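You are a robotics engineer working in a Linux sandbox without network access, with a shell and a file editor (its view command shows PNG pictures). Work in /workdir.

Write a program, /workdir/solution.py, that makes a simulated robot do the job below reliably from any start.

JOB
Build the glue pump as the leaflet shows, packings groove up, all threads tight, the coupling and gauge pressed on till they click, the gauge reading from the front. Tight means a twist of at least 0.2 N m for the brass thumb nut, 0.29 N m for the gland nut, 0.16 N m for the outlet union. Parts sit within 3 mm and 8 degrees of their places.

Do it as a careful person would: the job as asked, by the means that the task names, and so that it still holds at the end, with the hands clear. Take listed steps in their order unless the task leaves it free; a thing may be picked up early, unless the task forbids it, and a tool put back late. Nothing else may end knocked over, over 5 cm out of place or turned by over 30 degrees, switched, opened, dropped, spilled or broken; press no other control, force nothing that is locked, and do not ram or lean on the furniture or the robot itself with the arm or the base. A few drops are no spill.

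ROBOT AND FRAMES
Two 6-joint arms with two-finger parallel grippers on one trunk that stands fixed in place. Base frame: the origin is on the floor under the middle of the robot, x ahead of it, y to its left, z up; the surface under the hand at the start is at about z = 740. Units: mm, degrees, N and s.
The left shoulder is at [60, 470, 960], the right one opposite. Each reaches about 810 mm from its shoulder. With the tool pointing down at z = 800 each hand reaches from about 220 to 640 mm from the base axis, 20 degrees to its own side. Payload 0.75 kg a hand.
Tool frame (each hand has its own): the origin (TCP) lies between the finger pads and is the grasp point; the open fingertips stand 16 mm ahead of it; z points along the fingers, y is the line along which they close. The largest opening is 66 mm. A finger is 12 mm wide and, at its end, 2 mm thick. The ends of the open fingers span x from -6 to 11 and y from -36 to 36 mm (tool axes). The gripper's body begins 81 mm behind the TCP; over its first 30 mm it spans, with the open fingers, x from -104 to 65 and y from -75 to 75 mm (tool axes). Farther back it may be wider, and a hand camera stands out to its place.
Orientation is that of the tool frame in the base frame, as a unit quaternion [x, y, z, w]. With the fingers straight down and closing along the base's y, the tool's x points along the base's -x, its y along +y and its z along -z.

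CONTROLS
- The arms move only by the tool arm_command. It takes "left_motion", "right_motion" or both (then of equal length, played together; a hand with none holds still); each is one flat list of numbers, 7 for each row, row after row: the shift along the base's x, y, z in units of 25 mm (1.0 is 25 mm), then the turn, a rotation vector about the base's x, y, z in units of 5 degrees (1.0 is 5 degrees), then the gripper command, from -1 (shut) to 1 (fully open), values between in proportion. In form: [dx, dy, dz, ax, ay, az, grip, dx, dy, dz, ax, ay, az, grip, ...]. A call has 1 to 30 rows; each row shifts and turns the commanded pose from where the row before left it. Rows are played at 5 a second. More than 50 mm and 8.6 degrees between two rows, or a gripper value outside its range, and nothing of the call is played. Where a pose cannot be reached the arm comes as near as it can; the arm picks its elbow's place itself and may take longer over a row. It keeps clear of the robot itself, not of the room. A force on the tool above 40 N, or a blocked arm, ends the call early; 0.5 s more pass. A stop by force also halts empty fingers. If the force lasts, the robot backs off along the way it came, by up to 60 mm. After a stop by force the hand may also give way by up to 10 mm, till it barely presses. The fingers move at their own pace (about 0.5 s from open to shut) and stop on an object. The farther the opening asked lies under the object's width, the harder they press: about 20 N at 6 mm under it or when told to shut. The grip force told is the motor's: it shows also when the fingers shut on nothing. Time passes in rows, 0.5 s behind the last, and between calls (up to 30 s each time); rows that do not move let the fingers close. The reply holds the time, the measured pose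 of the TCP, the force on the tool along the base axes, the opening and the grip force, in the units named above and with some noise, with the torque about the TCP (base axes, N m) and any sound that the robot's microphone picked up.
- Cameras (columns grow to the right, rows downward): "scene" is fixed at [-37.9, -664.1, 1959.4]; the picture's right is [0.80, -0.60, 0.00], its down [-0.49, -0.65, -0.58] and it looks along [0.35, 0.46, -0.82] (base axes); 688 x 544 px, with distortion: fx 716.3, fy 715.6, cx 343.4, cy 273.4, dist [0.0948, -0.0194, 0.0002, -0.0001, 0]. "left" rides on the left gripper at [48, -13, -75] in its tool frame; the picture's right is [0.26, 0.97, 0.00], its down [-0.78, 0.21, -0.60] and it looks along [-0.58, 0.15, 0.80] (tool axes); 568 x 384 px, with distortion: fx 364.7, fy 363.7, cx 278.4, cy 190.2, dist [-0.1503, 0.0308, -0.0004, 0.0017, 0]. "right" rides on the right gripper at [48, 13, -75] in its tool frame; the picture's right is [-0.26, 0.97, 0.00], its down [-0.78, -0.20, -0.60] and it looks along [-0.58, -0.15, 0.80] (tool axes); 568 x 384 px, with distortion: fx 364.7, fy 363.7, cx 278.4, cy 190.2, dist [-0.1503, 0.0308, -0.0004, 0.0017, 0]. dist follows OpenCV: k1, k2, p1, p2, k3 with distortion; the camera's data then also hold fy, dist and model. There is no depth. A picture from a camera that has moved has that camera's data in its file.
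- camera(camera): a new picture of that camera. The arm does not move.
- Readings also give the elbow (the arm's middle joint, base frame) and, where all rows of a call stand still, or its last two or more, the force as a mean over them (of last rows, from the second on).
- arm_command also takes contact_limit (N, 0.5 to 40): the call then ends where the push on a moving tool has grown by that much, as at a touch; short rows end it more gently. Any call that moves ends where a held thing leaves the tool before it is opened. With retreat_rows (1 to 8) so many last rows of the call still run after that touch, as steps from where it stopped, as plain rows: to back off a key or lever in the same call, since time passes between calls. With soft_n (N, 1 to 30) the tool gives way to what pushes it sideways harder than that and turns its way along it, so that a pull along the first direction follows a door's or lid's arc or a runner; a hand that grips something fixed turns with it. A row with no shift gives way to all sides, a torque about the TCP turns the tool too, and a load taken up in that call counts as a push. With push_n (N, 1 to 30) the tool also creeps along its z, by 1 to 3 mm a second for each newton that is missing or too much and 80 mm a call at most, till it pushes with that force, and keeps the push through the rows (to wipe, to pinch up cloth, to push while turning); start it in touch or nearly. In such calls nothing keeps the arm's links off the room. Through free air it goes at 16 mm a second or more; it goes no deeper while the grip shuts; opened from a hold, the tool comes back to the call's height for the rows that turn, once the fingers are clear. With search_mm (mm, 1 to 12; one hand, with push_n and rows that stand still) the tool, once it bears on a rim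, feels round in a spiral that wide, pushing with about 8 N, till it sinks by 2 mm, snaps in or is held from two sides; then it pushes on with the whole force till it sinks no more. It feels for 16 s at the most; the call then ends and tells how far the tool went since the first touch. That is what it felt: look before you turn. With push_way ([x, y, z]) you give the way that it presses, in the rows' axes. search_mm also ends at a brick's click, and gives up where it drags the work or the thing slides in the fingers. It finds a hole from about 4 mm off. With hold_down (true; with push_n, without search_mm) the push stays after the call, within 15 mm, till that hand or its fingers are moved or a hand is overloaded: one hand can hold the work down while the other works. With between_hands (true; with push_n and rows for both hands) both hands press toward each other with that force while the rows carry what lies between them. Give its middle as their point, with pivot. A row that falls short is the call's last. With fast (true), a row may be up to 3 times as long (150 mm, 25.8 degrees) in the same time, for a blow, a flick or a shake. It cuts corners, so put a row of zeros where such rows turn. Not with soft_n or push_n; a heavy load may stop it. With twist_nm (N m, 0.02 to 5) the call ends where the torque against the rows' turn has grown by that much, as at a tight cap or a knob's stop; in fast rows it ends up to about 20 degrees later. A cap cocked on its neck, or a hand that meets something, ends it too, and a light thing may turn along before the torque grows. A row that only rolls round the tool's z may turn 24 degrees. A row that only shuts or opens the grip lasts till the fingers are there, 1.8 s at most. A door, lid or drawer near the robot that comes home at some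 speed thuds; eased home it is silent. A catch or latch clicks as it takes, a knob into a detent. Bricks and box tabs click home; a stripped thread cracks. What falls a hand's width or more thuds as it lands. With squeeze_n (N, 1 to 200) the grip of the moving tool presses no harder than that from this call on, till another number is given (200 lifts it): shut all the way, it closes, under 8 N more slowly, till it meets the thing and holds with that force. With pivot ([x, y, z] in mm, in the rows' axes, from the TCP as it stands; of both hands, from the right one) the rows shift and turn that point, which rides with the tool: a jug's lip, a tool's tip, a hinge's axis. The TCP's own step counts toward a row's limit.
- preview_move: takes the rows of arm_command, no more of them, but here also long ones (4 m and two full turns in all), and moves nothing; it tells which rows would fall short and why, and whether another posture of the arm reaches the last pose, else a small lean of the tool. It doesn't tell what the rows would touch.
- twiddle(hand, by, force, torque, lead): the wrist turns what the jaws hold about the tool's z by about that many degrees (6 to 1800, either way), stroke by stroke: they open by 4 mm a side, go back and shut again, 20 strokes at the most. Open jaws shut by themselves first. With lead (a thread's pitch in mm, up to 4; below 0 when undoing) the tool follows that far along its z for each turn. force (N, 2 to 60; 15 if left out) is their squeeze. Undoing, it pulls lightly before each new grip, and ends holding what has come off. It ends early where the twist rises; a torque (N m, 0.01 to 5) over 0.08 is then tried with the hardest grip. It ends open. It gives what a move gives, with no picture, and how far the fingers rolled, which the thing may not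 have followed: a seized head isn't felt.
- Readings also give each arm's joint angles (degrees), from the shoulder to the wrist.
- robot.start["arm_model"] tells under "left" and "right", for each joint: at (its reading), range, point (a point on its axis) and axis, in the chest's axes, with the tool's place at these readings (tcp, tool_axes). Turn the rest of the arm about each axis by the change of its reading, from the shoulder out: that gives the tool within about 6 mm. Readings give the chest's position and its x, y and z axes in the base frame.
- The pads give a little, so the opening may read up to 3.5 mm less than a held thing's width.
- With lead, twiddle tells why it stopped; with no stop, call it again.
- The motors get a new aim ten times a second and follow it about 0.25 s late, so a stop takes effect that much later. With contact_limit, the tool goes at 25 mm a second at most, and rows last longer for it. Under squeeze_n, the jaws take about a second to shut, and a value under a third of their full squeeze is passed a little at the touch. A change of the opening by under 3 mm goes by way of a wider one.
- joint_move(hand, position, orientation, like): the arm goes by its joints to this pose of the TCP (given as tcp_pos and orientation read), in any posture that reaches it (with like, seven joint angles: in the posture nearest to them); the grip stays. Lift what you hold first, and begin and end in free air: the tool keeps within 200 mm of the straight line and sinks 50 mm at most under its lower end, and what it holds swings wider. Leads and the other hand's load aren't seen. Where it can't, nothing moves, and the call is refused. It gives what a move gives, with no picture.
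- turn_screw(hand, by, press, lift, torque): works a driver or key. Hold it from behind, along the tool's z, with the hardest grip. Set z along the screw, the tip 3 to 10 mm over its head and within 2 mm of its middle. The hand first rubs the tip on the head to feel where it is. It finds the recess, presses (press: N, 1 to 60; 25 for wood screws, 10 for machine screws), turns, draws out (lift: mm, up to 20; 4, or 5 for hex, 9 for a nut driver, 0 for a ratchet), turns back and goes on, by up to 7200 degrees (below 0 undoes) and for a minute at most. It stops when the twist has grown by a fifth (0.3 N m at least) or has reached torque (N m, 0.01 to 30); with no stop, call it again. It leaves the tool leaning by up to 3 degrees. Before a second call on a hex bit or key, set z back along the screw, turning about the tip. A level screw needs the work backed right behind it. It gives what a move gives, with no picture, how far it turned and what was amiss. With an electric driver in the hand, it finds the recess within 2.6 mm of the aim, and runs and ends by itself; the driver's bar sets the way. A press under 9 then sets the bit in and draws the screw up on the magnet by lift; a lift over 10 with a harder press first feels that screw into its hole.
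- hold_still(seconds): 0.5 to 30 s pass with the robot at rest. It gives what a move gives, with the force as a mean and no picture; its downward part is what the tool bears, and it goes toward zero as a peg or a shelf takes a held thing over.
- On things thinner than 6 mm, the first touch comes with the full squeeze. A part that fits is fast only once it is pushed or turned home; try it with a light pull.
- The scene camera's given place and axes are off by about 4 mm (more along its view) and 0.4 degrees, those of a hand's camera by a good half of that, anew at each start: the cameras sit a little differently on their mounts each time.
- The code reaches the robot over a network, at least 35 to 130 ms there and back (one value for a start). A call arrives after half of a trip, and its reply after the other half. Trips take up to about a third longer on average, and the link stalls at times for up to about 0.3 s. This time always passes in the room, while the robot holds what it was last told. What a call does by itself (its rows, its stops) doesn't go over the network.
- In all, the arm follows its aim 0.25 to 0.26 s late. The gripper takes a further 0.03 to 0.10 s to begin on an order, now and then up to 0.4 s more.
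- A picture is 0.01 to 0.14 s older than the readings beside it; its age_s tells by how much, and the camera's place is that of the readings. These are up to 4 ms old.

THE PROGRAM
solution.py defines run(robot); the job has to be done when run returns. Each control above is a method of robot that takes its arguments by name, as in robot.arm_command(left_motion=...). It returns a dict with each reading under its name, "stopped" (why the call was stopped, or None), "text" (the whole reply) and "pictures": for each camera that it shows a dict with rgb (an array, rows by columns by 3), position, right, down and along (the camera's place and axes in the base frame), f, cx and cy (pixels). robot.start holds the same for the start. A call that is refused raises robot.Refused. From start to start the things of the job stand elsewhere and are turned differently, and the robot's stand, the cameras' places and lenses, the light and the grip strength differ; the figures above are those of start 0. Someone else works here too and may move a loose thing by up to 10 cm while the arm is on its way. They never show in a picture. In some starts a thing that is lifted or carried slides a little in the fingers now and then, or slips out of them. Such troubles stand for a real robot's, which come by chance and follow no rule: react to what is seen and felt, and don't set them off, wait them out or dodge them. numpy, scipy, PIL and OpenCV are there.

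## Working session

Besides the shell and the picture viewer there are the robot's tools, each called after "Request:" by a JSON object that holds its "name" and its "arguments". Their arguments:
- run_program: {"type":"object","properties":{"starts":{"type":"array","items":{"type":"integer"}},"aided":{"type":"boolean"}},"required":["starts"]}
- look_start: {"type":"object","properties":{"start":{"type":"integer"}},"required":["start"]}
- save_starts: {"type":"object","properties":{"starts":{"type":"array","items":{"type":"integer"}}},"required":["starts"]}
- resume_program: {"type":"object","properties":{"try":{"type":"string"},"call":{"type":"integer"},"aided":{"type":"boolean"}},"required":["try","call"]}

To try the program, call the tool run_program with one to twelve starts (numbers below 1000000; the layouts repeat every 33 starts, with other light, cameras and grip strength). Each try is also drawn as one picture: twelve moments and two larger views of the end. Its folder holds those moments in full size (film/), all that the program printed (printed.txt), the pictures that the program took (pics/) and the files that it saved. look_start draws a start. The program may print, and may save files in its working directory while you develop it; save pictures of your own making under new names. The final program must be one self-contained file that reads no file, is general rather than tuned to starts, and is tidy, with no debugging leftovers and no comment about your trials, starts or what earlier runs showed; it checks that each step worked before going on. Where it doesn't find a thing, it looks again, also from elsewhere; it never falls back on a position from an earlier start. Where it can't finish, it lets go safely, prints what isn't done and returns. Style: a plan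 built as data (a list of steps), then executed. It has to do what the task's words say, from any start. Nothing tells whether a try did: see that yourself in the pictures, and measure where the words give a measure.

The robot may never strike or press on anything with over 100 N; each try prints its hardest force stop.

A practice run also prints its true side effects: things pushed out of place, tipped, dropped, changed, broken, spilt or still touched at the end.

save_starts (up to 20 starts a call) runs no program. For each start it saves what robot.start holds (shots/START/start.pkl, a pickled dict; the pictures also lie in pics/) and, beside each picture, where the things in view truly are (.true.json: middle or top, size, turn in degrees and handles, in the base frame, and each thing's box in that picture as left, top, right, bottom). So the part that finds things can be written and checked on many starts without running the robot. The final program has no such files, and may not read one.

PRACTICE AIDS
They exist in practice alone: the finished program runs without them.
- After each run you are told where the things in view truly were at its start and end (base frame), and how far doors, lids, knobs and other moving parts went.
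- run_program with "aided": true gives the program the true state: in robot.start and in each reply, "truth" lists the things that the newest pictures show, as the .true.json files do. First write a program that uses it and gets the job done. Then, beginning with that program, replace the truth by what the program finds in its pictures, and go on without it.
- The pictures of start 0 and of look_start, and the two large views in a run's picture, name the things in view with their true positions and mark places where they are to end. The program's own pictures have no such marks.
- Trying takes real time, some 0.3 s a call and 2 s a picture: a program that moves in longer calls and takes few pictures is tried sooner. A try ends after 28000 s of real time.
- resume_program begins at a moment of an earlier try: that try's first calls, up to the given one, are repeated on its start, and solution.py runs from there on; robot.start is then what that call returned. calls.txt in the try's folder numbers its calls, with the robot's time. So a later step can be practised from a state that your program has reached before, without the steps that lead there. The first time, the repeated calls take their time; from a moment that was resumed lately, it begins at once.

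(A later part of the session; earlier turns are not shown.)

```bash
cd /workdir; cat src/f_job.py | head -230
```

```text
from e_hands import *


# ------------------------------------------------------------------ the job

# at: the part's place in the foot's frame. entries: the heights of its underside at which it starts onto something.
# release: the height at which the fingers leave it. thread: its turns, and the twist that counts as tight.
Step = namedtuple("Step", "kind at entries release put_on fasten thread", defaults=[None, None])

PLAN = [
    Step(SEAT, (0, 0, 20), [26], 22.5, "seat"),
    Step(LARGE_BALL, (0, 0, 30.5), [36], 32, "lay"),
    Step(CAGE, (0, 0, 28), [49, 36], 28, "seat"),
    Step(CYLINDER, (0, 0, 20), [62], 20, "seat"),
    Step(GASKET, (0, 0, 82), [96], 92.5, "hook", "tamp"),
    Step(PISTON, (0, 0, 61.5), [96], 61.5, "seat"),
    Step(CASTING, (0, 0, 90), [162, 115], 90, "seat"),
    *[Step(NUT, (x, y, 107.3), [121], 114.5, "slide", "tighten", (6, 0.2)) for x, y, _ in CORNERS],
    Step(RING, (0, 0, 107), [162], 138, "slide"),
    Step(BLUE, (0, 0, 115), [162], 138, "slide"),
    Step(WHITE, (0, 0, 123), [162], 138, "slide"),
    Step(BLUE, (0, 0, 131), [162], 138, "slide"),
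    Step(GLAND, (0, 0, 123), [162], 129, "slide", "tighten", (4, 0.29)),
    Step(COUPLING, (0, 0, 151.5), [162], 155, "slide", "press"),
    Step(SMALL_BALL, (*BOSS_AT[:2], 30), [34], 32.5, "lay"),
    Step(UNION, (*BOSS_AT[:2], 20.5), [44, 34], 25, "slide", "tighten", (3, 0.16)),
    Step(GAUGE, (*NIPPLE_AT[:2], 26), [38], 30, "slide", "press"),
]
SUNKEN = RING, BLUE, WHITE
ATTEMPTS = 9

# The bearings of the hand at the start and the end of a stroke round a part.
Stroke = namedtuple("Stroke", "arm lean first last")


class Job(Hands):
    """Builds the pump, step by step."""

    # placed: the present step's part, once it is on the pump. lost_at: where it got away. turned: how far it is screwed on.
    placed, lost_at, turned = None, None, 0.0

    def place_of(self, step, height):
        return Body(step.kind, self.world.pump.point(*step.at[:2], height), self.world.pump.axes)

    def level(self, point):
        """How far a point lies above the underside of the pump's foot, as that was last seen."""
        return point[2] - self.world.pump.base[2]

    def height(self):
        """The level of the held part's underside."""
        return self.level(self.active.rates(self.load.held.base)[0])

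    def see_pump(self, view, others, near):
        """Learns from the picture where the pump stands, going most by what is near a point; tells how well it was seen."""
        pump = self.world.pump
        whole = view.fit(Body(pump.kind, [*pump.base[:2], TABLE], pump.axes), others, 7, (3, 3, 1.5, 0.01, 0.01, 0.8))
        seen = view.fit(whole, others, 0, (1, 1, 0.3, 0.01, 0.01, 0.3), near=near)
        note("pump", view, seen, *others, whole=whole.support, local=seen.base - whole.base, moved=seen.base - pump.base, yaw=wrap(seen.heading() - pump.heading()))
        if max(whole.support, seen.support) > 0.28 - 0.01 * self.failures:
            pump.base, pump.axes = seen.base, spin(seen.heading())
            return True
        return False

    def carry_out(self, step):
        pump, self.mirages, self.setbacks = self.world.pump, [], []
        for self.failures in range(ATTEMPTS):
            try:
                if self.failures:
                    self.recover(step)
                if not self.placed:
                    self.put_on(step)
                if step.fasten:
                    getattr(self, step.fasten)(step)
                self.inspect(step)
                break
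            except Trouble as trouble:
                self.note_setback(step.kind, trouble)
        else:
            raise Impasse(f"{ATTEMPTS} attempts at the {step.kind.name} failed")
        self.world.parts.remove(self.placed)
        pump.kind, self.placed = pump_of([*pump.kind.pieces, (step.kind, step.at)]), None

    def note_setback(self, kind, trouble):
        print(f"{kind.name}: {trouble}")
        note("TROUBLE", why=trouble)
        if self.active:
            self.setbacks.append((self.active, *self.active.pose()))

    def recover(self, step):
        """Frees the hand. A part that is rightly held for its place stays in it, but is gripped anew every other time."""
        place = self.place_of(step, step.release).base
        if self.load and self.active.is_empty():
            at = self.active.rates(self.load.held.base)[0]
            if norm((at - place)[:2]) < 8 and self.height() < step.entries[0] + 10 * (step.kind not in SUNKEN):
                self.leave_on_pump(step)
            else:
                self.lost_at = at
        self.back_off()
        if self.load:
            move = self.load.move
            if self.failures % 2 and norm(move.where.base - place) < 15 and move.grip.holds(self.active.opening):
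                return self.turn_load(step.entries[0] + 30 - step.release)
            self.put_aside()
        if self.lost_at is None or self.failures > 1:
            self.find_pump()
            if self.placed:
                self.placed.base[:2] = self.place_of(step, 0).base[:2]

    # ---------------------------------------------------------- putting a part on

    def put_on(self, step):
        if not self.load:
            goal = self.place_of(step, step.release)
            parts, lost = [part for part in self.world.parts if part.kind is step.kind], self.lost_at is not None
            if lost or not parts:
                parts, self.lost_at = [self.search_for(step.kind, self.lost_at if lost else goal.base, FALLEN * lost)], None
            self.fetch(min(parts, key=lambda part: norm(part.base - goal.base)), goal, step.entries[0] + 30 - step.release)
        self.heard.clear()
        getattr(self, step.put_on)(step, self.aim(step))
        self.leave_on_pump(step)
        self.let_go()

    def leave_on_pump(self, step):
        self.placed, self.turned = self.place_of(step, step.release if step.fasten else step.at[2]), 0.0
        self.world.parts.append(self.placed)

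    def aim(self, step):
        """Shows the held part and its place to the camera together; tells the axes that hold it upright."""
        pump, axes, held = self.world.pump, self.load.move.put, self.load.held
        entry, level = self.place_of(step, step.entries[0]).base, spin(bearing_of(axes))
        near, position = (entry, max(32, step.kind.radius + 16)), entry - axes @ held.base
        poses = [(position + level @ [x, y, z], axes, 1 - norm([x, y, z - 26]) / 200)
                 for x in (-50, -32, -16, -4, 8, 22) for y in range(-40, 41, 10) for z in (15, 26, 50)]

        def worth(view, others):
            points = view.edges(pump, others, 8, near)[0]
            return 8 * np.sqrt(np.exp(-2 * (norm(points - entry, axis=1) / near[1]) ** 2).sum())

        view = self.look_from(self.active, poses, pump, worth, position + 12 * UP)
        if not self.see_pump(view, [self.see_held(view)], near):
            raise Trouble("its place is not to be seen")
        axes = turn(np.degrees(cross(axes @ held.axes[:, 2], UP))) @ axes
        return spin(wrap(pump.heading() - heading(axes @ held.axes[:, 0]), step.kind.period)) @ axes if step.kind.period else axes

    def lay(self, step, axes):
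        """Lowers a ball into its hollow."""
        arm, point, end = self.active, self.load.held.base, self.place_of(step, step.release).base
        arm.go(arm.line(end + 12 * UP - axes @ point, axes, 15))
        arm.trim(point, end, 0.6)
        arm.descend(point, end)
        note("laid", **lab_where(self, end))
        if self.height() > step.release + 5:
            raise Trouble("it did not come down into its hollow")
        arm.relax()

    def sink_onto(self, entry, axes, depth, hover=4):
        """Lines the held part up just over entry, and lets it sink that far past it."""
        arm, point, level = self.active, self.load.held.base, self.level(entry)
        if self.height() > level + 14 or norm((arm.rates(point)[0] - entry)[:2]) > 5:
            arm.go(arm.line(entry + (hover + 7) * UP - axes @ point, axes, 15))
        if self.height() > level + 1:
            arm.descend(point, arm.above(point, entry, hover))
            arm.trim(point, entry, 0.4, arc=True)
        note("hover", **lab_where(self, entry))
        arm.sink(max(self.height() - level + depth, 1), point)
        note("sunk", **lab_where(self, entry))

    def jiggle(self, goal, level, widths):
        """Presses the held part lightly down and lets it circle round goal, till it has sunk to that level."""
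        arm, point, kind = self.active, self.load.held.base, self.load.held.kind
        for width in widths:
            if self.height() > level:
                arm.push(point, goal, 2 if kind in SUNKEN else 3)
                arm.wiggle(point, goal, width, 2.8 * width * (kind is CASTING))
                note("wiggled", **lab_where(self, goal))
        return self.height() <= level

    def slide(self, step, axes):
        """Slides the held part on, down to where the fingers leave it."""
        arm, point, end = self.active, self.load.held.base, self.place_of(step, step.release).base
        for level in step.entries:
            entry = self.place_of(step, level).base
            depth, widths = (6.5, (1.1, 1.4, 1.7, 2)) if step.kind is CASTING else (3.5, (1.1, 1.6, 1.6))
            self.sink_onto(entry, axes, depth + 2.5)
            if not self.jiggle(entry, max(level - depth, step.at[2] + 3.2), widths):
                raise Trouble("it did not go on")
        if self.height() > step.release + 2:
            arm.go(arm.line(end - axes @ point, axes, 5), learn=False)
            note("down", **lab_where(self, end))
        if step.fasten and self.height() > step.release + 3:
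            self.settle(end)
        if step.put_on == "slide" and self.height() > step.release + (12 if step.kind in SUNKEN else 5 + self.failures):
            raise Trouble("it stuck on its way down")

    def settle(self, end):
        """Pushes the held part lightly down, and jiggles it if it is still high; tells how high it then was."""
        self.active.push(self.load.held.base, end, 4)
        note("push", **lab_where(self, end))
        self.jiggle(end, self.level(end) + 2, [1.1])
        height = self.height()
        self.active.relax()
        return height

    def seat(self, step, axes):
        """Slides the held part on till it stands firmly."""
        self.slide(step, axes)
        if self.settle(self.place_of(step, step.release).base) > step.release + 3 + 1.5 * self.failures:
            raise Trouble("it did not go right down")

    def hook(self, step, axes):
        """Hooks the far side of a ring over a rim, and then draws the held side over it."""
        arm, point, rim, out = self.active, self.load.held.base, self.place_of(step, step.entries[0]).base, axes[:, 1]
        steep, flat = (turn(cross(UP, out) * tilt) @ axes for tilt in (10, 4))
        arm.go(arm.line(rim + 3 * out + 12 * UP - steep @ point, steep, 15))
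        arm.trim(point, rim + 3 * out, 0.6)
        arm.descend(point, rim + 3 * out + 0.5 * UP)
        note("hover", **lab_where(self, rim))
        for height, turned in (0.5, steep), (-6, flat):
            arm.go(arm.line(rim - 3 * out + height * UP - turned @ point, turned, 2.5), learn=False)
            note("hook", out=out, **lab_where(self, rim))
        if not self.jiggle(rim - 2 * out, self.level(rim) - 3.5, [1.1]) and self.height() > self.level(rim) + 1 + self.failures:
            raise Trouble("it did not go over the rim")
        arm.relax()

    # ---------------------------------------------------------- checking it

    def poses_on_pump(self, step):
        """The ways in which the part may have come to lie on the pump."""
        lowest = step.release - 3 if step.kind in SUNKEN else step.at[2]
        poses = [pose for level in np.arange(lowest, step.release + 14, 3) for pose in self.place_of(step, level).swivelled(24)]
```

```bash
cd /workdir; cat src/f_job.py | tail -n +231
```

```text
        if step.kind is GASKET:
            poses += [Body(GASKET, self.place_of(step, level).base + aside * way, turn(tilt * cross(UP, way)))
                      for tilt, level, aside in ((9, 86, 0), (16, 89, 0.7), (22, 92, 2.7), (6, 95, 0)) for way in CIRCLE]
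        return poses

    def find_on_pump(self, step, arm, axes):
        """The part that was left on the pump, as a close picture shows it."""
        part, pump, sunken = self.placed, self.world.pump, step.kind in SUNKEN
        level = self.level(part.base)
        doubt = {GASKET: (2, 2, 3, 6, 6, 1), GAUGE: (2, 2, 2, 2, 2, 1)}.get(step.kind, (0.7, 0.7, 3, 3, 3, 2))
        for swerve in 0, 70, -70:
            if swerve > 0:
                self.find_pump()
                part.base = self.place_of(step, level).base
            view = self.look_at(arm, self.place_of(step, step.release) if sunken else part, spin(swerve) @ axes)
            self.see_pump(view, [part], (part.mark(), 75))
            part.base = self.place_of(step, level).base
            fits = [view.fit(pose, [pump], 3 * (step.kind is GAUGE), doubt) for pose in self.poses_on_pump(step)]
            seen = max(fits, key=lambda fit: fit.support + 0.1 * (abs(fit.base[2] - part.base[2]) < 3 and step.kind is not GASKET))
            if step.kind is GAUGE:
                self.world.find_heading(seen, [view])
            note("inspect", view, seen, pump, d=seen.base - self.place_of(step, step.at[2]).base, tilt=seen.tilt(), yaw=wrap(seen.heading() - pump.heading()), all=lab_fits(fits[:9], step), truth=lab_truth(self.robot, seen))
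            home, least = self.place_of(step, step.at[2]), (0.48 if step.kind.ball else 0.34) - 0.01 * self.failures
            if sunken and view.has_colour(home, 0.25, [pump]):
                return seen if seen.support > 0.62 and view.has_colour(seen) else home
            if seen.support > (least if view.has_colour(seen, 0.25, [pump]) else 0.6) + 0.15 * sunken:
                return seen
        if self.turned < 360:
            self.world.parts.remove(part)
            self.placed, self.lost_at = None, part.base
        raise Trouble("it is not to be seen in its place")

    def inspect(self, step):
        """Looks whether the part sits right; if not, a part that is not made fast will be taken off again."""
        seen, kind = self.find_on_pump(step, self.active, self.active.pose()[1]), step.kind
        high = self.level(seen.base) - step.at[2] - (10 if kind is GASKET else 6 if kind.ball or kind is GAUGE else 3.5)
        askew = abs(wrap(seen.heading() - self.world.pump.heading(), kind.period)) - 3.5 if kind.period else 0
        if max(high, askew) > self.failures / 2:
            self.placed.base, self.placed.axes = seen.base, spin(seen.heading())
            if not step.fasten:
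                self.placed = None
            raise Trouble("it sits too high" if high > askew else "it is turned askew")

    # ---------------------------------------------------------- making it fast

    def tamp(self, step):
        """Pushes the high side of a ring outward and down, till all of it lies below the rim that it is hooked over."""
        grip = Grip(0, 0, 3)
        for depth in 0, 2, 3, 4, 6:
            seen = self.find_on_pump(step, self.active, self.active.pose()[1])
            rim = self.place_of(step, step.entries[0]).base
            out = spin(heading(rim - seen.point(0, 0, 29)))[:, 0]
            top = seen.point(0, 0, 8) + 25 * (out - UP * (out @ seen.axes[:, 2]) / seen.axes[2, 2]) * seen.axes[2, 2]
            if top[2] < rim[2] + 3:
                return
            start, stroke = top, 3 * out + (rim[2] - top[2] - 1 - depth) * UP
            if (top - rim) @ out < 19.5:  # that side stands over the bore, and is first shoved out from within
                start = rim + ((top - rim) @ out - 9) * out + 2.5 * UP
                stroke = (18.5 - (start - rim) @ out) * out
            _, arm, axes = self.best_hold(grip, Body(GASKET, start), self.bodies(self.placed))
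            self.reach_round(arm, Body(GASKET, start), grip, axes)
            position, axes = arm.pose()
            arm.go(arm.line(position + stroke, axes, 2), learn=False)
            note("tamp", arm=arm.name, lean=lean_of(axes), out=out, top=top - rim, stroke=stroke, went=arm.pose()[0] - position, F=arm.reply[arm.name + "_contact_force"])
            arm.relax()
            arm.lift(18, 9, learn=False)
        self.placed.base, self.placed.axes, self.placed = seen.base, seen.axes, None
        raise Trouble("it stays cocked on the rim")

    def plan_strokes(self):
        """The widest stroke that a hand, as upright as may be, can make round the part on the pump."""
        grip, choices = self.turning_grip(3), []
        for lean in LEANS:
            if choices and min(choice[0] for choice in choices) < lean ** 2 / 40 + 20:
                break
            stride = STRIDE if lean < 25 else STRIDE // 2
            bearings = np.arange(0, 360, stride)
            for arm in self.arms:
                costs = self.awkwardness(arm, lean, self.placed, grip, self.bodies(), bearings, 25) + 8 * (arm is not self.active)
                choices += [(np.roll(costs, -index)[:width // stride + 1].max() + 3000 / width + lean ** 2 / 40, Stroke(arm, lean, last + width, last))
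                            for index, last in enumerate(bearings) for width in range(3 * stride, 181, stride)]
        cost, stroke = min(choices, key=lambda choice: choice[0])
        note("strokes", cost=cost, arm=stroke.arm.name, lean=stroke.lean, first=stroke.first, last=stroke.last)
        if cost > 900:
            raise Trouble("no hand gets round it")
        return stroke

    def turning_grip(self, x):
        grip = GRIPS[self.placed.kind]
        return Grip(grip.width, grip.height - 0.5, 9, x=x)

    def take_hold(self, step, stroke, grip, ahead=0.0):
        """Looks at the part on the pump and brings the open fingers round it, near the middle of the stroke."""
        middle, part = (stroke.first + stroke.last) / 2, self.placed
        seen = self.find_on_pump(step, stroke.arm, hand_axes(middle, stroke.lean))
        part.base[:2], part.axes = seen.base[:2], spin(seen.heading())
        self.reach_round(stroke.arm, part, grip, hand_axes(middle + ahead, stroke.lean))
        return seen

    @staticmethod
    def bearing(stroke):
        middle = (stroke.first + stroke.last) / 2
        return middle + wrap(bearing_of(stroke.arm.pose()[1]) - middle)

    def circle(self, stroke, grip, end, stride):
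        """Motor angles that take the hand round the part's axis to that bearing."""
        path, start = [stroke.arm.joints], self.bearing(stroke)
        for bearing in np.linspace(start, end, int(abs(end - start) / stride) + 2):
            axes = hand_axes(bearing, stroke.lean)
            path.append(stroke.arm.solve(grip.tool_at(self.placed, axes), axes, path[-1]))
        return np.array(path[1:])

    def centre(self, arm):
        """Shut fingers tell where the part's axis lies between them."""
        position, axes = arm.pose()
        self.placed.base[:2] += axes[:2, 1] * ((position + TIPS * axes[:, 2] - self.placed.base)[:2] @ axes[:2, 1])

    @staticmethod
    def resists(arm, path, twist):
        """Runs along the path; tells whether that twist ended the move."""
        try:
            arm.go(path, learn=False, twist_nm=twist)
        except Stopped as stop:
            if "torque" not in str(stop):
                raise
            return True
        return False

    def tighten(self, step):
        """Screws the part down, and on till it withstands more than the twist that is asked for."""
        stroke, tight = self.plan_strokes(), step.thread[1]
        for misses in range(4):
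            self.run_down(step, stroke, max(0.6 * tight, 0.1) + 0.025 * misses)
            if self.prove(step, stroke) > tight * (1.12 - 0.04 * min(misses + self.failures, 3)):
                return
        raise Trouble("it did not come tight")

    def run_down(self, step, stroke, twist):
        """Turns the part stroke by stroke, till the twist rises."""
        arm, part, grip, whole = stroke.arm, self.placed, self.turning_grip(2.5), 360 * step.thread[0]
        descent = (step.release - step.at[2]) / whole
        seen = self.take_hold(step, stroke, grip)
        self.turned = min(self.turned, whole, max((step.release + 2.5 - self.level(seen.base)) / descent, 0))
        while True:
            self.close_on(arm, part, grip)
            self.centre(arm)
            start, stopped = self.bearing(stroke), False
            if self.turned + start - stroke.last < whole - 30:
                arm.go(self.circle(stroke, grip, stroke.last, 14)[1:], learn=False, fast=True)
            else:
                stopped = self.resists(arm, self.circle(stroke, grip, stroke.last, 7)[1:], twist)
            self.centre(arm)
            self.turned += start - self.bearing(stroke)
            part.base[2] = self.place_of(step, max(step.release - descent * self.turned, step.at[2])).base[2]
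            note("stroke", turned=self.turned, stopped=stopped, op=arm.opening, d=arm.pose()[0] - grip.tool_at(part, arm.pose()[1]), c=part.base - seen.base, tw=arm.reply[arm.name + "_wrist_torque"][2])
            if stopped or self.turned > whole + 720:
                return self.open_off(arm, part, grip)
            arm.set_grip(grip.open)
            arm.regain_aim()
            arm.go(self.circle(stroke, grip, stroke.first, 22)[1:], fast=True)

    def prove(self, step, stroke):
        """Turns the part on in short steps, in the best grip, for as long as the twist grows; tells how much it withstood."""
        arm, part, grip, enough = stroke.arm, self.placed, self.turning_grip(4), 1.5 * step.thread[1]
        span = min(stroke.first - stroke.last, 30)
        self.take_hold(step, stroke, grip, span / 2)
        start, twists = self.bearing(stroke), [0.05]
        while True:
            self.close_on(arm, part, grip)
            self.centre(arm)
            before = max(twists)
            for joints in self.circle(stroke, grip, start - span, 4)[1:]:
                arm.go([joints], learn=False)
                twists.append(arm.twist())
                if twists[-1] > enough:
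                    break
            note("prove", rolled=start - self.bearing(stroke), op=arm.opening, fr=arm.friction[5], tw=np.round(twists[-8:], 2).tolist())
            arm.relax()
            if not before + 0.015 < max(twists) <= enough:
                self.open_off(arm, part, grip)
                return max(twists)
            arm.set_grip(grip.open)
            arm.go(self.circle(stroke, grip, start, 8)[1:], learn=False)

    def clicked(self):
        return [word for word in self.heard if word in ("snap", "pop")][-1:] == ["snap"]

    def press(self, step):
        """Turns the part to its heading and presses it on, harder and harder, till it is heard to click."""
        if self.clicked() and not self.failures:
            return
        stroke, part, grip = self.plan_strokes(), self.placed, self.turning_grip(4)
        arm, seen = stroke.arm, self.take_hold(step, stroke, grip)
        self.close_on(arm, part, grip)
        askew = wrap(seen.heading() - self.world.pump.heading()) if step.kind.period else 0
        if abs(askew) > 2:
            arm.go(self.circle(stroke, grip, np.clip(self.bearing(stroke) - askew, stroke.last, stroke.first), 3)[1:], learn=False)
        position, axes = arm.pose()
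        point = (part.base - position) @ axes * [1, 0, 1]
        for force in [-3] * bool(self.failures) + [4, 7, 10, 14, 18, 23]:
            if not self.clicked():
                arm.push(point, position + axes @ point, force)
                note("press", force=force, d=arm.rates(point)[0] - part.base, heard=list(self.heard))
        arm.relax()
        self.open_off(arm, part, grip)
        if not self.clicked():
            raise Trouble("no click was heard")
        part.base = self.place_of(step, step.at[2]).base


def run(robot):
    job, left = Job(robot), list(PLAN)
    try:
        job.survey()
        while left:
            job.carry_out(left[0])
            del left[0]
            note("DONE", state=job)
        print("The pump is built.")
    except (Trouble, Impasse) as reason:
        print(f"Stopping: {reason}. Not done: " + ", ".join(step.kind.name for step in left))
    job.withdraw()
```

```bash
cd /workdir; head -270 src/e_hands.py
```

```text
from d_world import *
from collections import namedtuple
from itertools import islice, product


# ------------------------------------------------------------------ looking, picking and placing

SURVEY = [(460, 140, 990, -75, 15), (425, 205, 1010, -110, -20), (275, 210, 1005, -75, -15), (270, 110, 1000, -15, -15),
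          (290, 390, 1025, -20, -20), (325, 405, 955, 75, -10), (500, 400, 990, 70, -15), (385, 460, 1000, 25, -10),
          (510, 480, 1000, -45, -15), (520, 310, 1005, -15, 15)]
PARK = (310, 420, 1040, -15, 0)
TIPS = 16.0
STRIDE = 10
BEARINGS = np.arange(0, 360, STRIDE)
LEANS = (0, 8, -12, 15, 22, 29, 36, 43, 50, 57)
KNOCKED, FALLEN = 160, 180


def into_body(arm, joints):
    """How far each point of the hand lies behind, and below, the edge of the room that the robot keeps round its body."""
    position, axes, _ = arm.forward(joints)
    x, y, z = (position + hand_points(WIDEST, arm.side) @ axes.T).T
    return np.array([183 - x, np.where(abs(abs(y) - 470) < 130, 940, 840) - z])


class Grip:
    """How an upright part is held: its width there, and the fingertips' height above its underside."""

    def __init__(self, width, height, spare=14.0, squeeze=200, x=3.5, y=0.0):
        self.width, self.height, self.open, self.squeeze = width, height, min(width + spare, WIDEST), squeeze
        self.x, self.y = x, y

    def snug(self):
        """The same grip with the fingers barely open, as they are when the part is put in its place."""
        return Grip(self.width, self.height, 3, self.squeeze, self.x, self.y)

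    def holds(self, opening):
        return max(self.width - 4, 2) < opening < self.width + 2.5

    def tool_at(self, body, axes):
        """Where the tool stands with the lowest corner of its tips at the grip's height."""
        lean = -axes[2, 0]
        return body.base + (self.height + 4.7 * abs(lean) - 4.5 * lean ** 2) * UP - axes @ [self.x + 4.5 * lean, self.y, TIPS]


class TurningGrip(Grip):
    """How a part that has fallen over is held: across its axis, at that height on it."""

    def tool_at(self, body, axes):
        tips = body.point(0, 0, self.height) + 3 * axes[:, 2]
        tips[2] = max(tips[2], TABLE + 1.5 + 4.7 * abs(axes[2, 0]))
        return tips - axes @ [4.4, 0, TIPS]


GRIPS = {SEAT: Grip(30, 10.5), LARGE_BALL: Grip(19, 6), CAGE: Grip(37, 22), CYLINDER: Grip(44, 66.5),
         GASKET: Grip(4.8, 3.5, squeeze=6, x=4.4, y=25), PISTON: Grip(12, 80), CASTING: Grip(36, 26), NUT: Grip(27, 6.5),
         RING: Grip(26, 2), BLUE: Grip(26, 2), WHITE: Grip(26, 2), GLAND: Grip(46, 9), COUPLING: Grip(22, 8),
         SMALL_BALL: Grip(14, 4), UNION: Grip(30, 18.5), GAUGE: Grip(44, 18)}
TURNING_GRIPS = {kind: TurningGrip(grip.width, kind.height / 2) for kind, grip in GRIPS.items()}
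TURNING_GRIPS.update({CAGE: TurningGrip(37, 6), CYLINDER: TurningGrip(47.5, 38, 18), PISTON: TurningGrip(12, 36), NUT: TurningGrip(27, 10),
                      COUPLING: TurningGrip(22, 10), UNION: TurningGrip(30, 17), GAUGE: TurningGrip(44, 21)})

# take, put: the tool's axes at both ends. where: the part as it is to be put.
Move = namedtuple("Move", "arm grip take put where")
# part: as it stood when it was taken. held: the same in the tool's frame.
Load = namedtuple("Load", "move part held")


class Hands:
    """The two arms at the table."""

    def __init__(self, robot):
        self.robot, self.heard = robot, []
        self.arms = [Arm(robot, name, self.heard) for name in ("left", "right")]
        self.world = World(self.arms)
        self.active, self.load, self.views, self.mirages = None, None, {}, []
        self.failures, self.setbacks = 0, []

    def look(self, arm):
        reply = self.robot.camera(camera=arm.name)
        arm.listen(reply)
        self.views[arm] = View(arm, reply["pictures"][arm.name])
        return self.views[arm]

    @staticmethod
    def listed_pose(arm, x, y, z, bearing, lean):
        return np.array([x, arm.side * y, z], float), hand_axes(arm.side * bearing, lean)

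    def survey(self):
        """Looks over the whole table, and once more from other places if a part is missing."""
        views, sightings = [], []
        for arm in self.arms:
            arm.regain_aim()
        self.arms[1].go(self.arms[1].swing(*self.listed_pose(self.arms[1], *PARK)))
        for shift in (0, 0, 0, 0, 0), (-15, 35, -25, 22, -3):
            for arm in self.arms:
                for pose in SURVEY:
                    try:
                        arm.go(arm.swing(*self.listed_pose(arm, *np.add(pose, shift))), rest=2)
                    except Stopped:
                        arm.regain_aim()
                    views.append(self.look(arm))
                    sightings += sightings_in(views[-1], [*LOOSE, FOOT])
                arm.go(arm.swing(*self.listed_pose(arm, *PARK)))
            if self.world.take_stock(views, sightings):
                break
        note("survey", views=len(views), found=len(self.world.parts), wall=self.world.wall)
        if not self.world.pump:
            raise Impasse("the pump foot was not found")

    def bodies(self, but=None):
        return [body for body in self.world.parts if body is not but]

    # ---------------------------------------------------------- getting about

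    def hull(self, arm, opening):
        """Points over the hand and what it holds, in the tool's frame."""
        points = hand_points(round(opening), arm.side)
        if not self.load:
            return points
        held = self.load.held
        rims = np.vstack([[x, y, z] + radius * CIRCLE for x, y, radius, top in held.kind.columns() for z in (0, top)])
        return np.vstack([points, held.base + rims @ held.axes.T])

    def park(self):
        if self.active:
            self.travel(self.active, *self.listed_pose(self.active, *PARK), WIDEST)
            self.active = None

    def travel(self, arm, position, axes, opening=None, rest=1):
        """Goes up, across and down again. A load is carried no higher than it has to be."""
        if arm is not self.active:
            self.park()
        self.active = arm
        points, pillars = self.hull(arm, max(arm.opening, opening or 0)), pillars_of(self.bodies())

        def clear_height(joints):
            hull, (behind, below) = arm.hull(joints, points), into_body(arm, joints)
            aside, over = gaps_between(hull, pillars, 22, 1e3)
            return arm.truly(joints)[0][2] + max(TABLE + 32 - hull[:, 2].min(), 20 - over[aside < 22].min(initial=1e3),
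                                                 below[behind > 2].max(initial=-1e3) + 5)

        (at, turned), height = arm.pose(), clear_height(arm.joints)
        if at[2] < height - 8:
            arm.go(arm.line(arm.within_reach(np.r_[at[:2], height], turned), turned, 25), rest=0, learn=False)
        arm.regain_aim()
        arm.grip = arm.grip if opening is None else opening
        track = self.track(arm, position, axes, points)
        poses = [arm.truly(joints)[:2] for joints in track]
        along = np.cumsum([0] + [norm((b[0] - a[0])[:2]) + norm(turn_between(a[1], b[1])) for a, b in zip(poses, poses[1:])])
        heights, levels = np.array([clear_height(joints) for joints in track]), np.array([at[2] for at, _ in poses])
        if self.load:
            levels[1:-1] = TABLE
        else:
            levels = np.maximum(levels, np.minimum(levels + np.minimum(along, along[-1] - along) / 2, TABLE + 145))
        heights = (np.maximum(heights, levels) - 1.2 * np.maximum(abs(along - along[:, None]) - 20, 0)).max(1)
        path = [arm.solve(arm.within_reach(np.r_[at[:2], height], turned), turned, joints)
                for (at, turned), height, joints in zip(poses, heights, track)]
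        arm.go(path[int(heights[0] < levels[0] + 8):] + arm.line(position, axes, 25, path[-1]), rest)

    def track(self, arm, position, axes, points):
        """Motor angles for the way across: direct, or else drawn back from the wall and the leaflet."""
        track = [arm.joints] + arm.swing(position, axes)
        room = [self.world.room(arm.hull(joints, points)) for joints in track]
        if min(room) < min(room[0], room[-1], 33) - 3:
            (at, turned), limits = arm.pose(), np.array([450, self.world.wall - 150, 2000])
            track = [arm.joints] + arm.line(np.minimum(at, limits), turned, 38)
            track += arm.swing(np.minimum(position, limits), axes, track[-1])
            track += arm.line(position, axes, 38, track[-1])
        return track

    # ---------------------------------------------------------- choosing a hold

    def misgivings(self, arm, position, axes, radius):
        """A penalty for poses like those in which the present step has failed before."""
        return sum((45 * np.exp(-(norm(turn_between(axes, turned)) / 30) ** 2) + 12 * (abs(lean_of(axes) - lean_of(turned)) < 4))
                   * np.exp(-(norm((position - at)[:2]) / radius) ** 2) for other, at, turned in self.setbacks if other is arm)

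    def awkwardness(self, arm, lean, body, grip, bodies, bearings, rise=40.0):
        """For each of the bearings, what speaks against holding the body so; 100 is too much."""
        points, costs = hand_points(round(grip.open), arm.side), np.full(len(bearings), 1000.0)
        pillars = pillars_of(bodies)
        pillars = pillars[norm(pillars[:, :2] - body.base[:2], axis=1) > 4]
        for index, bearing in enumerate(bearings):
            axes = hand_axes(bearing, lean)
            position = grip.tool_at(body, axes)
            wrist = position - WRIST * axes[:, 2] - arm.shoulder
            stretch = max(norm(wrist), norm(wrist + rise * UP))
            if stretch < REACH + 13 and norm(wrist[:2]) > 130:
                try:
                    joints = arm.solve(position, axes)
                except Trouble:
                    continue
                margin = np.minimum(joints - arm.limits[:, 0], arm.limits[:, 1] - joints)
                costs[index] = (max(stretch - 530, 0) ** 2 / 100 + max(stretch - 578, 0) ** 2 / 2 + (np.maximum(25 - margin, 0) ** 2).sum() / 4
                                + max(28 - joints[4], 0) ** 2 / 3 + max(into_body(arm, joints).min(0).max() + 6, 0) ** 2
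                                + abs(joints[5]) / 50 + abs(joints[3]) / 10 + self.misgivings(arm, position, axes, 70)
                                + self.world.crowding(arm.hull(joints, points), pillars))
        return costs

    def best_hold(self, grip, body, bodies):
        """The handiest way to hold a round body: (cost, arm, the tool's axes)."""
        choices = []
        for lean in LEANS:
            if all(cost > lean ** 2 / 40 for cost, _, _ in choices):
                for arm in self.arms:
                    costs = self.awkwardness(arm, lean, body, grip, bodies, BEARINGS, 25) + lean ** 2 / 40 + 8 * (arm is not self.active)
                    choices.append((costs.min(), arm, hand_axes(BEARINGS[costs.argmin()], lean)))
        return min(choices, key=lambda choice: choice[0])

    @staticmethod
    def best_leg(kind, take, put):
        """The cheapest pair of bearings that leaves the part turned as wanted: (cost, to take, to put)."""
        total = take[:, None] + put + 1e4 * ((BEARINGS[:, None] - BEARINGS) % (kind.period or STRIDE) != 0)
        first, second = np.unravel_index(total.argmin(), total.shape)
        return total.min(), BEARINGS[first], BEARINGS[second]

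    def plan_move(self, part, goal, rise):
        """How to bring an upright part to goal, or first to a free spot from which that is easier."""
        kind, grip, bodies = part.kind, GRIPS[part.kind], self.bodies(part)
        take, put, choices = {}, {}, []
        for lean in LEANS:
            if choices and min(choice[0][0] for choice in choices) < min(lean ** 2 / 30, lean ** 2 / 125 + 25):
                break
            for way in ((arm, lean) for arm in self.arms):
                take[way] = self.awkwardness(*way, part, grip, bodies, part.heading() + BEARINGS) + lean ** 2 / 125
                put[way] = self.awkwardness(*way, goal, grip.snug(), bodies, goal.heading() + BEARINGS, rise)
                put[way] += lean ** 2 / 40 + max(lean - 30, 0) ** 2 / 3
                choices.append((self.best_leg(kind, take[way], put[way]), way, goal))
        leg, way, where = min(choices, key=lambda choice: choice[0])
        least = leg[0] - 25
        for leans in product((-90, 22, 36), repeat=2):
            giver, taker = (min(costs, key=lambda way: costs[way].min() + 1e4 * (way[1] < lean)) for costs, lean in zip((take, put), leans))
            if take[giver].min() + put[taker].min() + 30 * (max(leans) > 0) > least:
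                continue
            for spot in self.world.free_spots(part, 35, giver, taker):
                down, up = (self.awkwardness(*way, Body(kind, spot), grip, bodies, BEARINGS) for way in (giver, taker))
                for steps in range(len(BEARINGS) if kind.period else 1):
                    first = self.best_leg(kind, take[giver], np.roll(down, -steps))
                    total = first[0] + self.best_leg(kind, np.roll(up, -steps), put[taker])[0] + taker[1] ** 2 / 125
                    if total < least:
                        least, leg, way, where = total, first, giver, Body(kind, spot, spin(BEARINGS[steps]))
        note("plan", kind=kind.name, arm=way[0].name, lean=way[1], cost=leg[0], relay=None if where is goal else where.base)
        if leg[0] > 900:
            raise Trouble(f"no hand can move the {kind.name} to its place")
        nearby = where.heading() + leg[2] + np.array([0] if kind.period else [0, -3, 3, -6, 6])
        bearing = nearby[self.awkwardness(*way, where, grip.snug(), bodies, nearby, rise).argmin()]
        return Move(way[0], grip, hand_axes(part.heading() + leg[1], way[1]), hand_axes(bearing, way[1]), where)

    def plan_turn(self, part):
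        """How to bring a part that has fallen over nearer to standing: the hand leans one way to take it, the other to put it."""
        kind, grip, bodies, choices = part.kind, TURNING_GRIPS[part.kind], self.bodies(part), []

        def costs(arm, side, change, body, headings):
            return self.awkwardness(arm, 7 + side * change / 2, body, grip, bodies, headings + 90 - 90 * side)

        headings = BEARINGS if part.tilt() > 160 else np.array([part.heading()])
        for arm, rest in product(self.arms, kind.rests()):
            change = np.clip(part.tilt() - rest[0], 0, 92)
            takes = {side: costs(arm, side, -change, part, headings) for side in (1, -1)}
            if not -10 < part.tilt() - rest[0] < 105 or rest[0] > 160 or min(map(min, takes.values())) > 500:
                continue
            for spot in self.world.free_spots(part, 60, (arm, 0)):
                body, onward = resting(kind, rest, 0, spot), 0
                if rest[0]:
                    onward = 30 + np.min([costs(*way, -min(rest[0], 92), body, BEARINGS) for way in product(self.arms, (1, -1))], 0)
                for side, take in takes.items():
                    put = costs(arm, side, change, body, BEARINGS) + onward
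                    first, second, back = headings[take.argmin()], BEARINGS[put.argmin()], 90 - 90 * side
                    choices.append((take.min() + put.min(), Move(arm, grip, hand_axes(first + back, 7 - side * change / 2),
```

```bash
cd /workdir; tail -n +271 src/e_hands.py
```

```text
                                    hand_axes(second + back, 7 + side * change / 2), resting(kind, rest, second, spot))))
        cost, move = min(choices, key=lambda choice: choice[0], default=(1e4, None))
        note("turn", kind=kind.name, cost=cost, tilt=part.tilt(), to=move and (move.arm.name, round(move.where.tilt()), move.where.base, round(move.take[2, 0], 2)))
        if cost > 800:
            raise Trouble(f"no hand can stand the {kind.name} up again")
        return move

    # ---------------------------------------------------------- looking closely

    def look_from(self, arm, poses, body, worth, onward=None):
        """Takes a picture of the body from the best of these (position, axes, merit) that has a clear way onward.

        worth rates what each would show.
        """
        opening = arm.opening if self.load else WIDEST
        view, points = self.views[arm].imagined(arm.joints, opening), self.hull(arm, opening)
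        pillars, choices = pillars_of(self.bodies(body) + [body]), []
        near = [other for other in self.bodies(body) if norm((other.base - body.base)[:2]) < other.kind.radius + other.kind.height]
        for wanted, axes, merit in poses:
            position = arm.within_reach(wanted, axes, REACH - 10)
            try:
                joints = arm.solve(position, axes)
            except Trouble:
                continue
            held = [self.in_world(self.load.held, position, axes)] if self.load else []
            margin = np.minimum(joints - arm.limits[:, 0], arm.limits[:, 1] - joints).min()
            hull, shifts = arm.hull(joints, points), [0] if onward is None else np.outer([0, 0.35, 0.7], onward - position)
            choices.append((merit * worth(view.imagined(joints, opening), near + held) - 4 * max(10 - margin, 0) ** 2
                            - self.misgivings(arm, position, axes, 20) / 2
                            - max(self.world.crowding(hull + shift, pillars) for shift in shifts) - max(20 - joints[4], 0) ** 2
                            - max(into_body(arm, joints).min(0).max() + 4, 0) ** 2, position, axes))
        if not choices:
            raise Trouble(f"the {arm.name} hand cannot look at the {body.kind.name}")
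        self.travel(arm, *max(choices, key=lambda choice: choice[0])[1:], None if self.load else WIDEST, rest=2)
        return self.look(arm)

    def look_at(self, arm, body, axes):
        """Takes a close, steep picture of the body, if that can be with the tool turned like these axes."""
        spot, turns = np.r_[body.middle()[:2], body.columns()[:, 3].max()], [(axes, 1)]
        if axes[2, 0] < -0.2:
            outward = heading(spot - arm.shoulder)
            turns += [(hand_axes(bearing_of(axes)), 0.9)]
            turns += [(hand_axes(outward, lean) @ spin(roll), 0.75) for lean in (20, 42) for roll in (-150, 150)]
        poses = [(spot + turned @ [max(22, body.kind.radius) + x, y, -z], turned, merit * (1 - np.hypot(x, y) / 150))
                 for turned, merit in turns for x in (-20, 0, 20) for y in (-20, 0, 20) for z in (50, 75, 105, 140)]

        def worth(view, others):
            sight = view.eye - spot
            return 700 * view.edges(body, others, 8)[3] * max(sight[2], 0) ** 1.5 / norm(sight) ** 2

        return self.look_from(arm, poses, body, worth)

    def vantages(self, spot):
        """Places from which to look for something near that spot, and then anywhere."""
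        arm = min(self.arms, key=lambda arm: norm(spot - arm.shoulder))
        for swerve, back, height in (0, 70, 980), (-70, 110, 990), (70, 110, 990), (0, 190, 1010), (0, 0, 1000):
            axes = hand_axes(heading(spot - arm.shoulder) + swerve, -12)
            position = np.r_[np.clip(spot[:2] + back * axes[:2, 0], [260, -600], [500, self.world.wall - 140]), height]
            yield arm, arm.within_reach(position, axes, REACH - 15), axes
        for arm in sorted(self.arms, key=lambda other: other is not arm):
            for pose in SURVEY:
                yield arm, *self.listed_pose(arm, *pose)

    def find_pump(self):
        """Finds the pump anew from above, for it may have been shifted."""
        pump = self.world.pump
        for vantage in islice(self.vantages(pump.point(*PLATE_MIDDLE)), 1, 5):
            self.travel(*vantage, WIDEST, rest=2)
            view, stood = self.look(vantage[0]), Body(pump.kind, [*pump.base[:2], TABLE], pump.axes)
            plate = view.plate_near(stood)
            seen = view.best_fit([stood] + [plate.turned(by * UP, plate.base) for by in range(-4, 5, 2)], self.bodies(pump), reach=10)
            note("refind", view, seen, moved=seen.base - pump.base, yaw=wrap(seen.heading() - pump.heading()))
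            if seen.support > 0.35 and seen.evidence > 15:
                pump.base, pump.axes = seen.base, spin(seen.heading())
                return

    def search_for(self, kind, spot, unrest):
        """Finds a part that is no longer where it was, however it lies."""
        for vantage in self.vantages(spot):
            self.travel(*vantage, WIDEST, rest=2)
            view = self.look(vantage[0])
            found = [self.world.lying_at(view, kind, stray, self.bodies(), 8 + kind.height / 4, max(unrest, KNOCKED))
                     for stray in self.world.strays(view)]
            found = [body for body in found if view.has_colour(body)]
            found += [self.world.lying_at(view, kind, Body(kind, sighting.place()).middle(), self.bodies(), 4, 0)
                      for sighting in sightings_in(view, [*LOOSE, FOOT])
                      if sighting.kind is kind and sighting.merit > 0.15 and not sighting.belongs_to(self.bodies())]
            note("search", view, *found, ev=[round(body.evidence) for body in found])
            taken = [(at, 10) for at in self.mirages] + [(body.middle(), 0.8 * (body.kind.face[2] + kind.face[2])) for body in self.bodies()]
            found = [body for body in found if (body.support > 0.45 or body.evidence > 35) and body.shown > 0.6
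                     and all(norm(body.middle() - at) > gap for at, gap in taken) and self.world.room(body.base[None]) > 3]
            if found:
                part = max(found, key=lambda body: body.evidence * (1 + 0.3 * (body.tilt() < 25)))
                part.unrest = max(unrest, KNOCKED * (part.tilt() > 25))
                if part.tilt() < 25:
                    self.world.find_heading(part, [view])
                self.world.parts.append(part)
                return part
        doubtful, self.mirages = self.mirages, []
        raise (Trouble if doubtful else Impasse)(f"the {kind.name} was not found")

    def see_closely(self, arm, part, axes):
        """The part as a close picture shows it."""
        view, kind = self.look_at(arm, part, axes), part.kind
        if kind.ball:  # its shadow has an edge too, so the fit starts from all round
            shifts = [shift + height * UP for shift in (0 * UP, *4 * CIRCLE[::2], *8 * CIRCLE) for height in {0, 8 * bool(part.unrest)}]
            seen = view.best_fit([Body(kind, part.base + shift) for shift in shifts], self.bodies(part), reach=2)
        else:
            seen = view.best_fit(part.swivelled(60), self.bodies(part), reach=8)
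        if part.unrest and not (kind.ball or kind.pieces):
            lying = self.world.lying_at(view, kind, part.middle(), self.bodies(part), 10, part.unrest)
            if not 25 < lying.tilt() < 160:
                lying.axes = lying.axes @ spin((part.heading() - lying.heading()) * np.sign(lying.axes[2, 2]))
            seen = max(seen, lying, key=lambda body: body.evidence)
        if kind is GAUGE and seen.tilt() < 25:
            self.world.find_heading(seen, [view])
        note("pick", view, seen, moved=seen.base - part.base, yaw=seen.heading(), tilt=seen.tilt(), truth=lab_truth(self.robot, seen))
        return seen

    # ---------------------------------------------------------- taking and leaving

    def forget(self, part):
        """Forgets a part that is not where, or not as, it was believed to be."""
        self.world.parts.remove(part)
        self.mirages.append(part.middle())

    def fetch(self, part, goal, rise):
        """Takes the part so that it can be put at goal, first standing it up or handing it over if need be."""
        for _ in range(12):
            try:
                move = self.plan_turn(part) if part.tilt() > 25 else self.plan_move(part, goal, rise)
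            except Trouble:
                self.forget(part)
                raise
            seen = self.see_closely(move.arm, part, move.take)
            if seen.support < (0.4 if part.kind.ball else 0.28) - 0.01 * self.failures - 0.02 * min(len(self.mirages), 3):
                self.forget(part)
                part = self.search_for(part.kind, part.base, part.unrest)
                continue
            turned, tipped = wrap(seen.heading() - part.heading()), seen.tilt() - part.tilt()
            part.base, part.axes = seen.base, seen.axes
            if abs(turned) < 12 and abs(tipped) < 12:
                self.pick(part, move._replace(take=spin(turned) @ move.take))
                if move.where is goal:
                    return
                self.set_down(move.where, move.put)
        raise Trouble(f"the {part.kind.name} could not be picked up")

    def reach_round(self, arm, part, grip, axes):
        """Brings the open fingers down on both sides of the part."""
        position = grip.tool_at(part, axes)
        self.travel(arm, np.r_[position[:2], part.columns()[:, 3].max() + 11 - (axes @ [grip.x, 0, TIPS])[2]], axes, grip.open)
        if arm.pose()[0][2] > position[2] + 50:
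            arm.go(arm.line(position + 20 * UP, axes, 15))
        arm.trim(np.zeros(3), position, 0.9)
        arm.descend(np.zeros(3), position)

    @staticmethod
    def close_on(arm, part, grip):
        arm.set_grip(0, squeeze_n=grip.squeeze)
        if not grip.holds(arm.opening):
            raise Trouble(f"the fingers did not close on the {part.kind.name}")

    @staticmethod
    def open_off(arm, part, grip):
        position, axes = arm.pose()
        arm.set_grip(grip.width + 8)
        arm.lift(max(part.columns()[:, 3].max() + 12 - (position + TIPS * axes[:, 2])[2], 12), 15, learn=False)

    def pick(self, part, move):
        arm, unrest, part.unrest = move.arm, part.unrest, max(part.unrest, KNOCKED)
        self.reach_round(arm, part, move.grip, move.take)
        position, turned = arm.pose()
        self.close_on(arm, part, move.grip)
        note("grip", opening=arm.opening, force=arm.reply[arm.name + "_finger_force"], miss=position - move.grip.tool_at(part, move.take))
        part.unrest, base = unrest, (part.base - position) @ turned * [1, 0, 1] + [0, move.grip.y, 0]
        self.world.parts.remove(part)
        self.load = Load(move, part, Body(part.kind, base, turned.T @ part.axes))
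        arm.expect_new_load()
        arm.lift(32, 12)

    def turn_load(self, rise):
        """Chooses anew the side from which the held part is to be put in its place."""
        arm, grip, _, put, where = move = self.load.move
        bearings = bearing_of(put) + np.arange(0, 360, where.kind.period or STRIDE)
        costs = self.awkwardness(arm, lean_of(put), where, grip.snug(), self.bodies(), bearings, rise)
        self.load = self.load._replace(move=move._replace(put=hand_axes(bearings[costs.argmin()], lean_of(put))))

    def set_down(self, where, axes):
        arm, part, point = self.active, self.load.part, self.load.held.base
        self.travel(arm, where.base + 14 * UP - axes @ point, axes)
        arm.descend(point, where.base + 0.5 * UP)
        part.base, part.axes = where.base, where.axes
        self.world.parts.append(part)
        self.let_go()

    def put_aside(self):
        """Sets the load down on a free spot of the table, lying as it did when it was taken."""
        (arm, grip, take, _, _), part, _ = self.load
        lean, rest = lean_of(take), min(part.kind.rests(), key=lambda rest: abs(rest[0] - part.tilt()))
        choices = [(cost, bearing, spot) for spot in self.world.free_spots(part, 35, (arm, lean)) for cost, bearing in
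                   zip(self.awkwardness(arm, lean, resting(part.kind, rest, 0, spot), grip, self.bodies(), BEARINGS), BEARINGS)]
        if not choices:
            raise Trouble("there is no free spot on the table")
        _, bearing, spot = min(choices, key=lambda choice: choice[0])
        facing, part.unrest = part.heading() + bearing - bearing_of(take), max(part.unrest, KNOCKED)
        self.set_down(resting(part.kind, rest, facing, spot), hand_axes(bearing, lean))

    def back_off(self):
        """Opens fingers that carry nothing, and rises a little."""
        arm = self.active
        if arm:
            self.load = None if arm.is_empty() else self.load
            if arm.grip == 0 and not self.load:
                arm.set_grip(arm.opening + 10)
            arm.lift(15, 5, learn=False)

    def withdraw(self):
        """Leaves the hands empty and clear of the work."""
        for self.failures in range(3):
            try:
                if self.failures or self.load or self.active and self.active.grip == 0:
                    self.back_off()
                if self.load:
                    self.put_aside()
                return self.park()
            except Trouble as trouble:
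                print(f"While withdrawing: {trouble}")

    def let_go(self):
        (move, _, held), self.load = self.load, None
        move.arm.expect_new_load()
        self.open_off(move.arm, self.in_world(held, *move.arm.pose()), move.grip)

    @staticmethod
    def in_world(held, position, axes):
        return Body(held.kind, position + axes @ held.base, axes @ held.axes)

    def see_held(self, view):
        """Learns from the picture how the part sits in the fingers."""
        held = self.load.held
        seen = self.in_world(held, view.at, view.hand)
        if held.kind.ball:
            return seen  # it mirrors the fingers, and shows no clear edge between them
        seen = view.in_fingers(seen)
        if held.kind is GAUGE:
            seen.axes = spin(wrap(np.argmax(view.needle(seen)) - NEEDLE - seen.heading())) @ seen.axes
        base, axes = (seen.base - view.at) @ view.hand, view.hand.T @ seen.axes
        note("held", view, seen, moved=base - held.base, tilt=turn_between(held.axes, axes))
        if axes[:, 2] @ held.axes[:, 2] < np.cos(np.radians(20 + 3 * self.failures)):
            self.put_aside()
            raise Trouble("it has swung round in the fingers")
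        if seen.support > 0.33:
            held.base, held.axes = base, axes
        return self.in_world(held, view.at, view.hand)
```

Request:
{"name": "resume_program", "arguments": {"try": "037_start10", "call": 45, "aided": true}}

```text
start 10: the program ran to its end; ended at 121 s after 14 calls; force stops 1, the hardest at 40 N; side effects: none; picture: runs/042_start10/film.png
truly, at the start (base frame, mm): pump foot middle [504.0, -30.0, 800.0], turned -1.0 degrees; ceramic valve seat middle [421.0, 496.0, 748.0], turned 94.0 degrees; large steel ball middle [418.0, 140.0, 749.0], turned 87.0 degrees; brass ball cage middle [448.0, 390.0, 757.0], turned 62.0 degrees; pump cylinder middle [327.0, 20.0, 778.0], turned -135.0 degrees; orange gasket middle [338.0, 155.0, 744.0], turned -47.0 degrees; pump piston middle [565.0, 492.0, 790.0], turned -2.0 degrees; top casting middle [523.0, 169.0, 761.0], turned -180.0 degrees; support ring middle [429.0, -395.0, 744.0], turned -121.0 degrees; blue packing middle [438.0, -152.0, 744.0], turned -15.0 degrees; white packing middle [516.0, -356.0, 744.0], turned -86.0 degrees; blue packing middle [442.0, -253.0, 744.0], turned -100.0 degrees; small steel ball middle [500.0, 313.0, 747.0], turned -41.0 degrees; brass thumb nut middle [360.0, -207.0, 747.0], turned 138.0 degrees; brass thumb nut middle [285.0, -146.0, 747.0], turned -96.0 degrees; brass thumb nut middle [502.0, -140.0, 747.0], turned -166.0 degrees
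truly, at the end (base frame, mm): pump foot middle [509.0, -5.0, 800.0], turned -15.0 degrees; ceramic valve seat middle [421.0, 496.0, 748.0], turned 94.0 degrees; large steel ball middle [418.0, 140.0, 749.0], turned 87.0 degrees; brass ball cage middle [448.0, 390.0, 757.0], turned 62.0 degrees; pump cylinder middle [327.0, 20.0, 778.0], turned -135.0 degrees; orange gasket middle [338.0, 155.0, 744.0], turned -47.0 degrees; pump piston middle [565.0, 492.0, 790.0], turned -2.0 degrees; top casting middle [523.0, 169.0, 761.0], turned -180.0 degrees; support ring middle [429.0, -395.0, 744.0], turned -121.0 degrees; blue packing middle [438.0, -152.0, 744.0], turned -15.0 degrees; white packing middle [516.0, -356.0, 744.0], turned -86.0 degrees; blue packing middle [442.0, -253.0, 744.0], turned -100.0 degrees; small steel ball middle [500.0, 313.0, 747.0], turned -41.0 degrees; brass thumb nut middle [360.0, -207.0, 747.0], turned 138.0 degrees; brass thumb nut middle [285.0, -146.0, 747.0], turned -96.0 degrees; brass thumb nut middle [502.0, -140.0, 747.0], turned -166.0 degrees
[('pump foot', array([498.0, -43.0])), ('thumb nut', array([ 496.0, -140.0])), ('gland nut', array([ 619.0, -200.0])), ('thumb nut', array([ 353.0, -207.0])), ('top casting', array([517.0, 184.0])), ('cylinder', array([321.0,  20.0])), ('blue packing', array([ 436.0, -253.0])), ('blue packing', array([ 432.0, -151.0])), ('large ball', array([411.0, 141.0]))]
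[4.3]
6 went [ 2.0  2.5 -1.4] rot [-0.2 -0.1 -0.4] F [-12.4, -23.5, 5.2]
6 went [ 1.5  5.3 -1.2] rot [ 0.0  0.1 -0.6] F [-12.1, -26.5, 5.6]
12 went [-4.6 19.7  2.7] rot [ 0.8 -0.1  0.1] F [-12.9, -26.9, 5.8]
12 went [-6.2 37.0  4.6] rot [ 1.1 -0.3  0.3] F [-14.6, -27.7, 6.1]
the right arm was stopped: stopped in row 3 (right hand): the force on the tool passed its limit at 40 N (the readings are from after the stop); the commanded pose is now the measured one t position: [-0.2, -0.0, 960.2]
chest axes: [[1.0, 0.0001, 0.0], [-0.0001, 1.0, 0.0], [0.0, 0.0, 1.0]]
stops so far: 1, the hardest at 40 N
stopped in row 3 (right hand): the force on the tool passed its limit at 40 N (the readings are from after the stop); the commanded pose is now the measured one
[499.1 -17.3 740.0] -14.8609806796522
```

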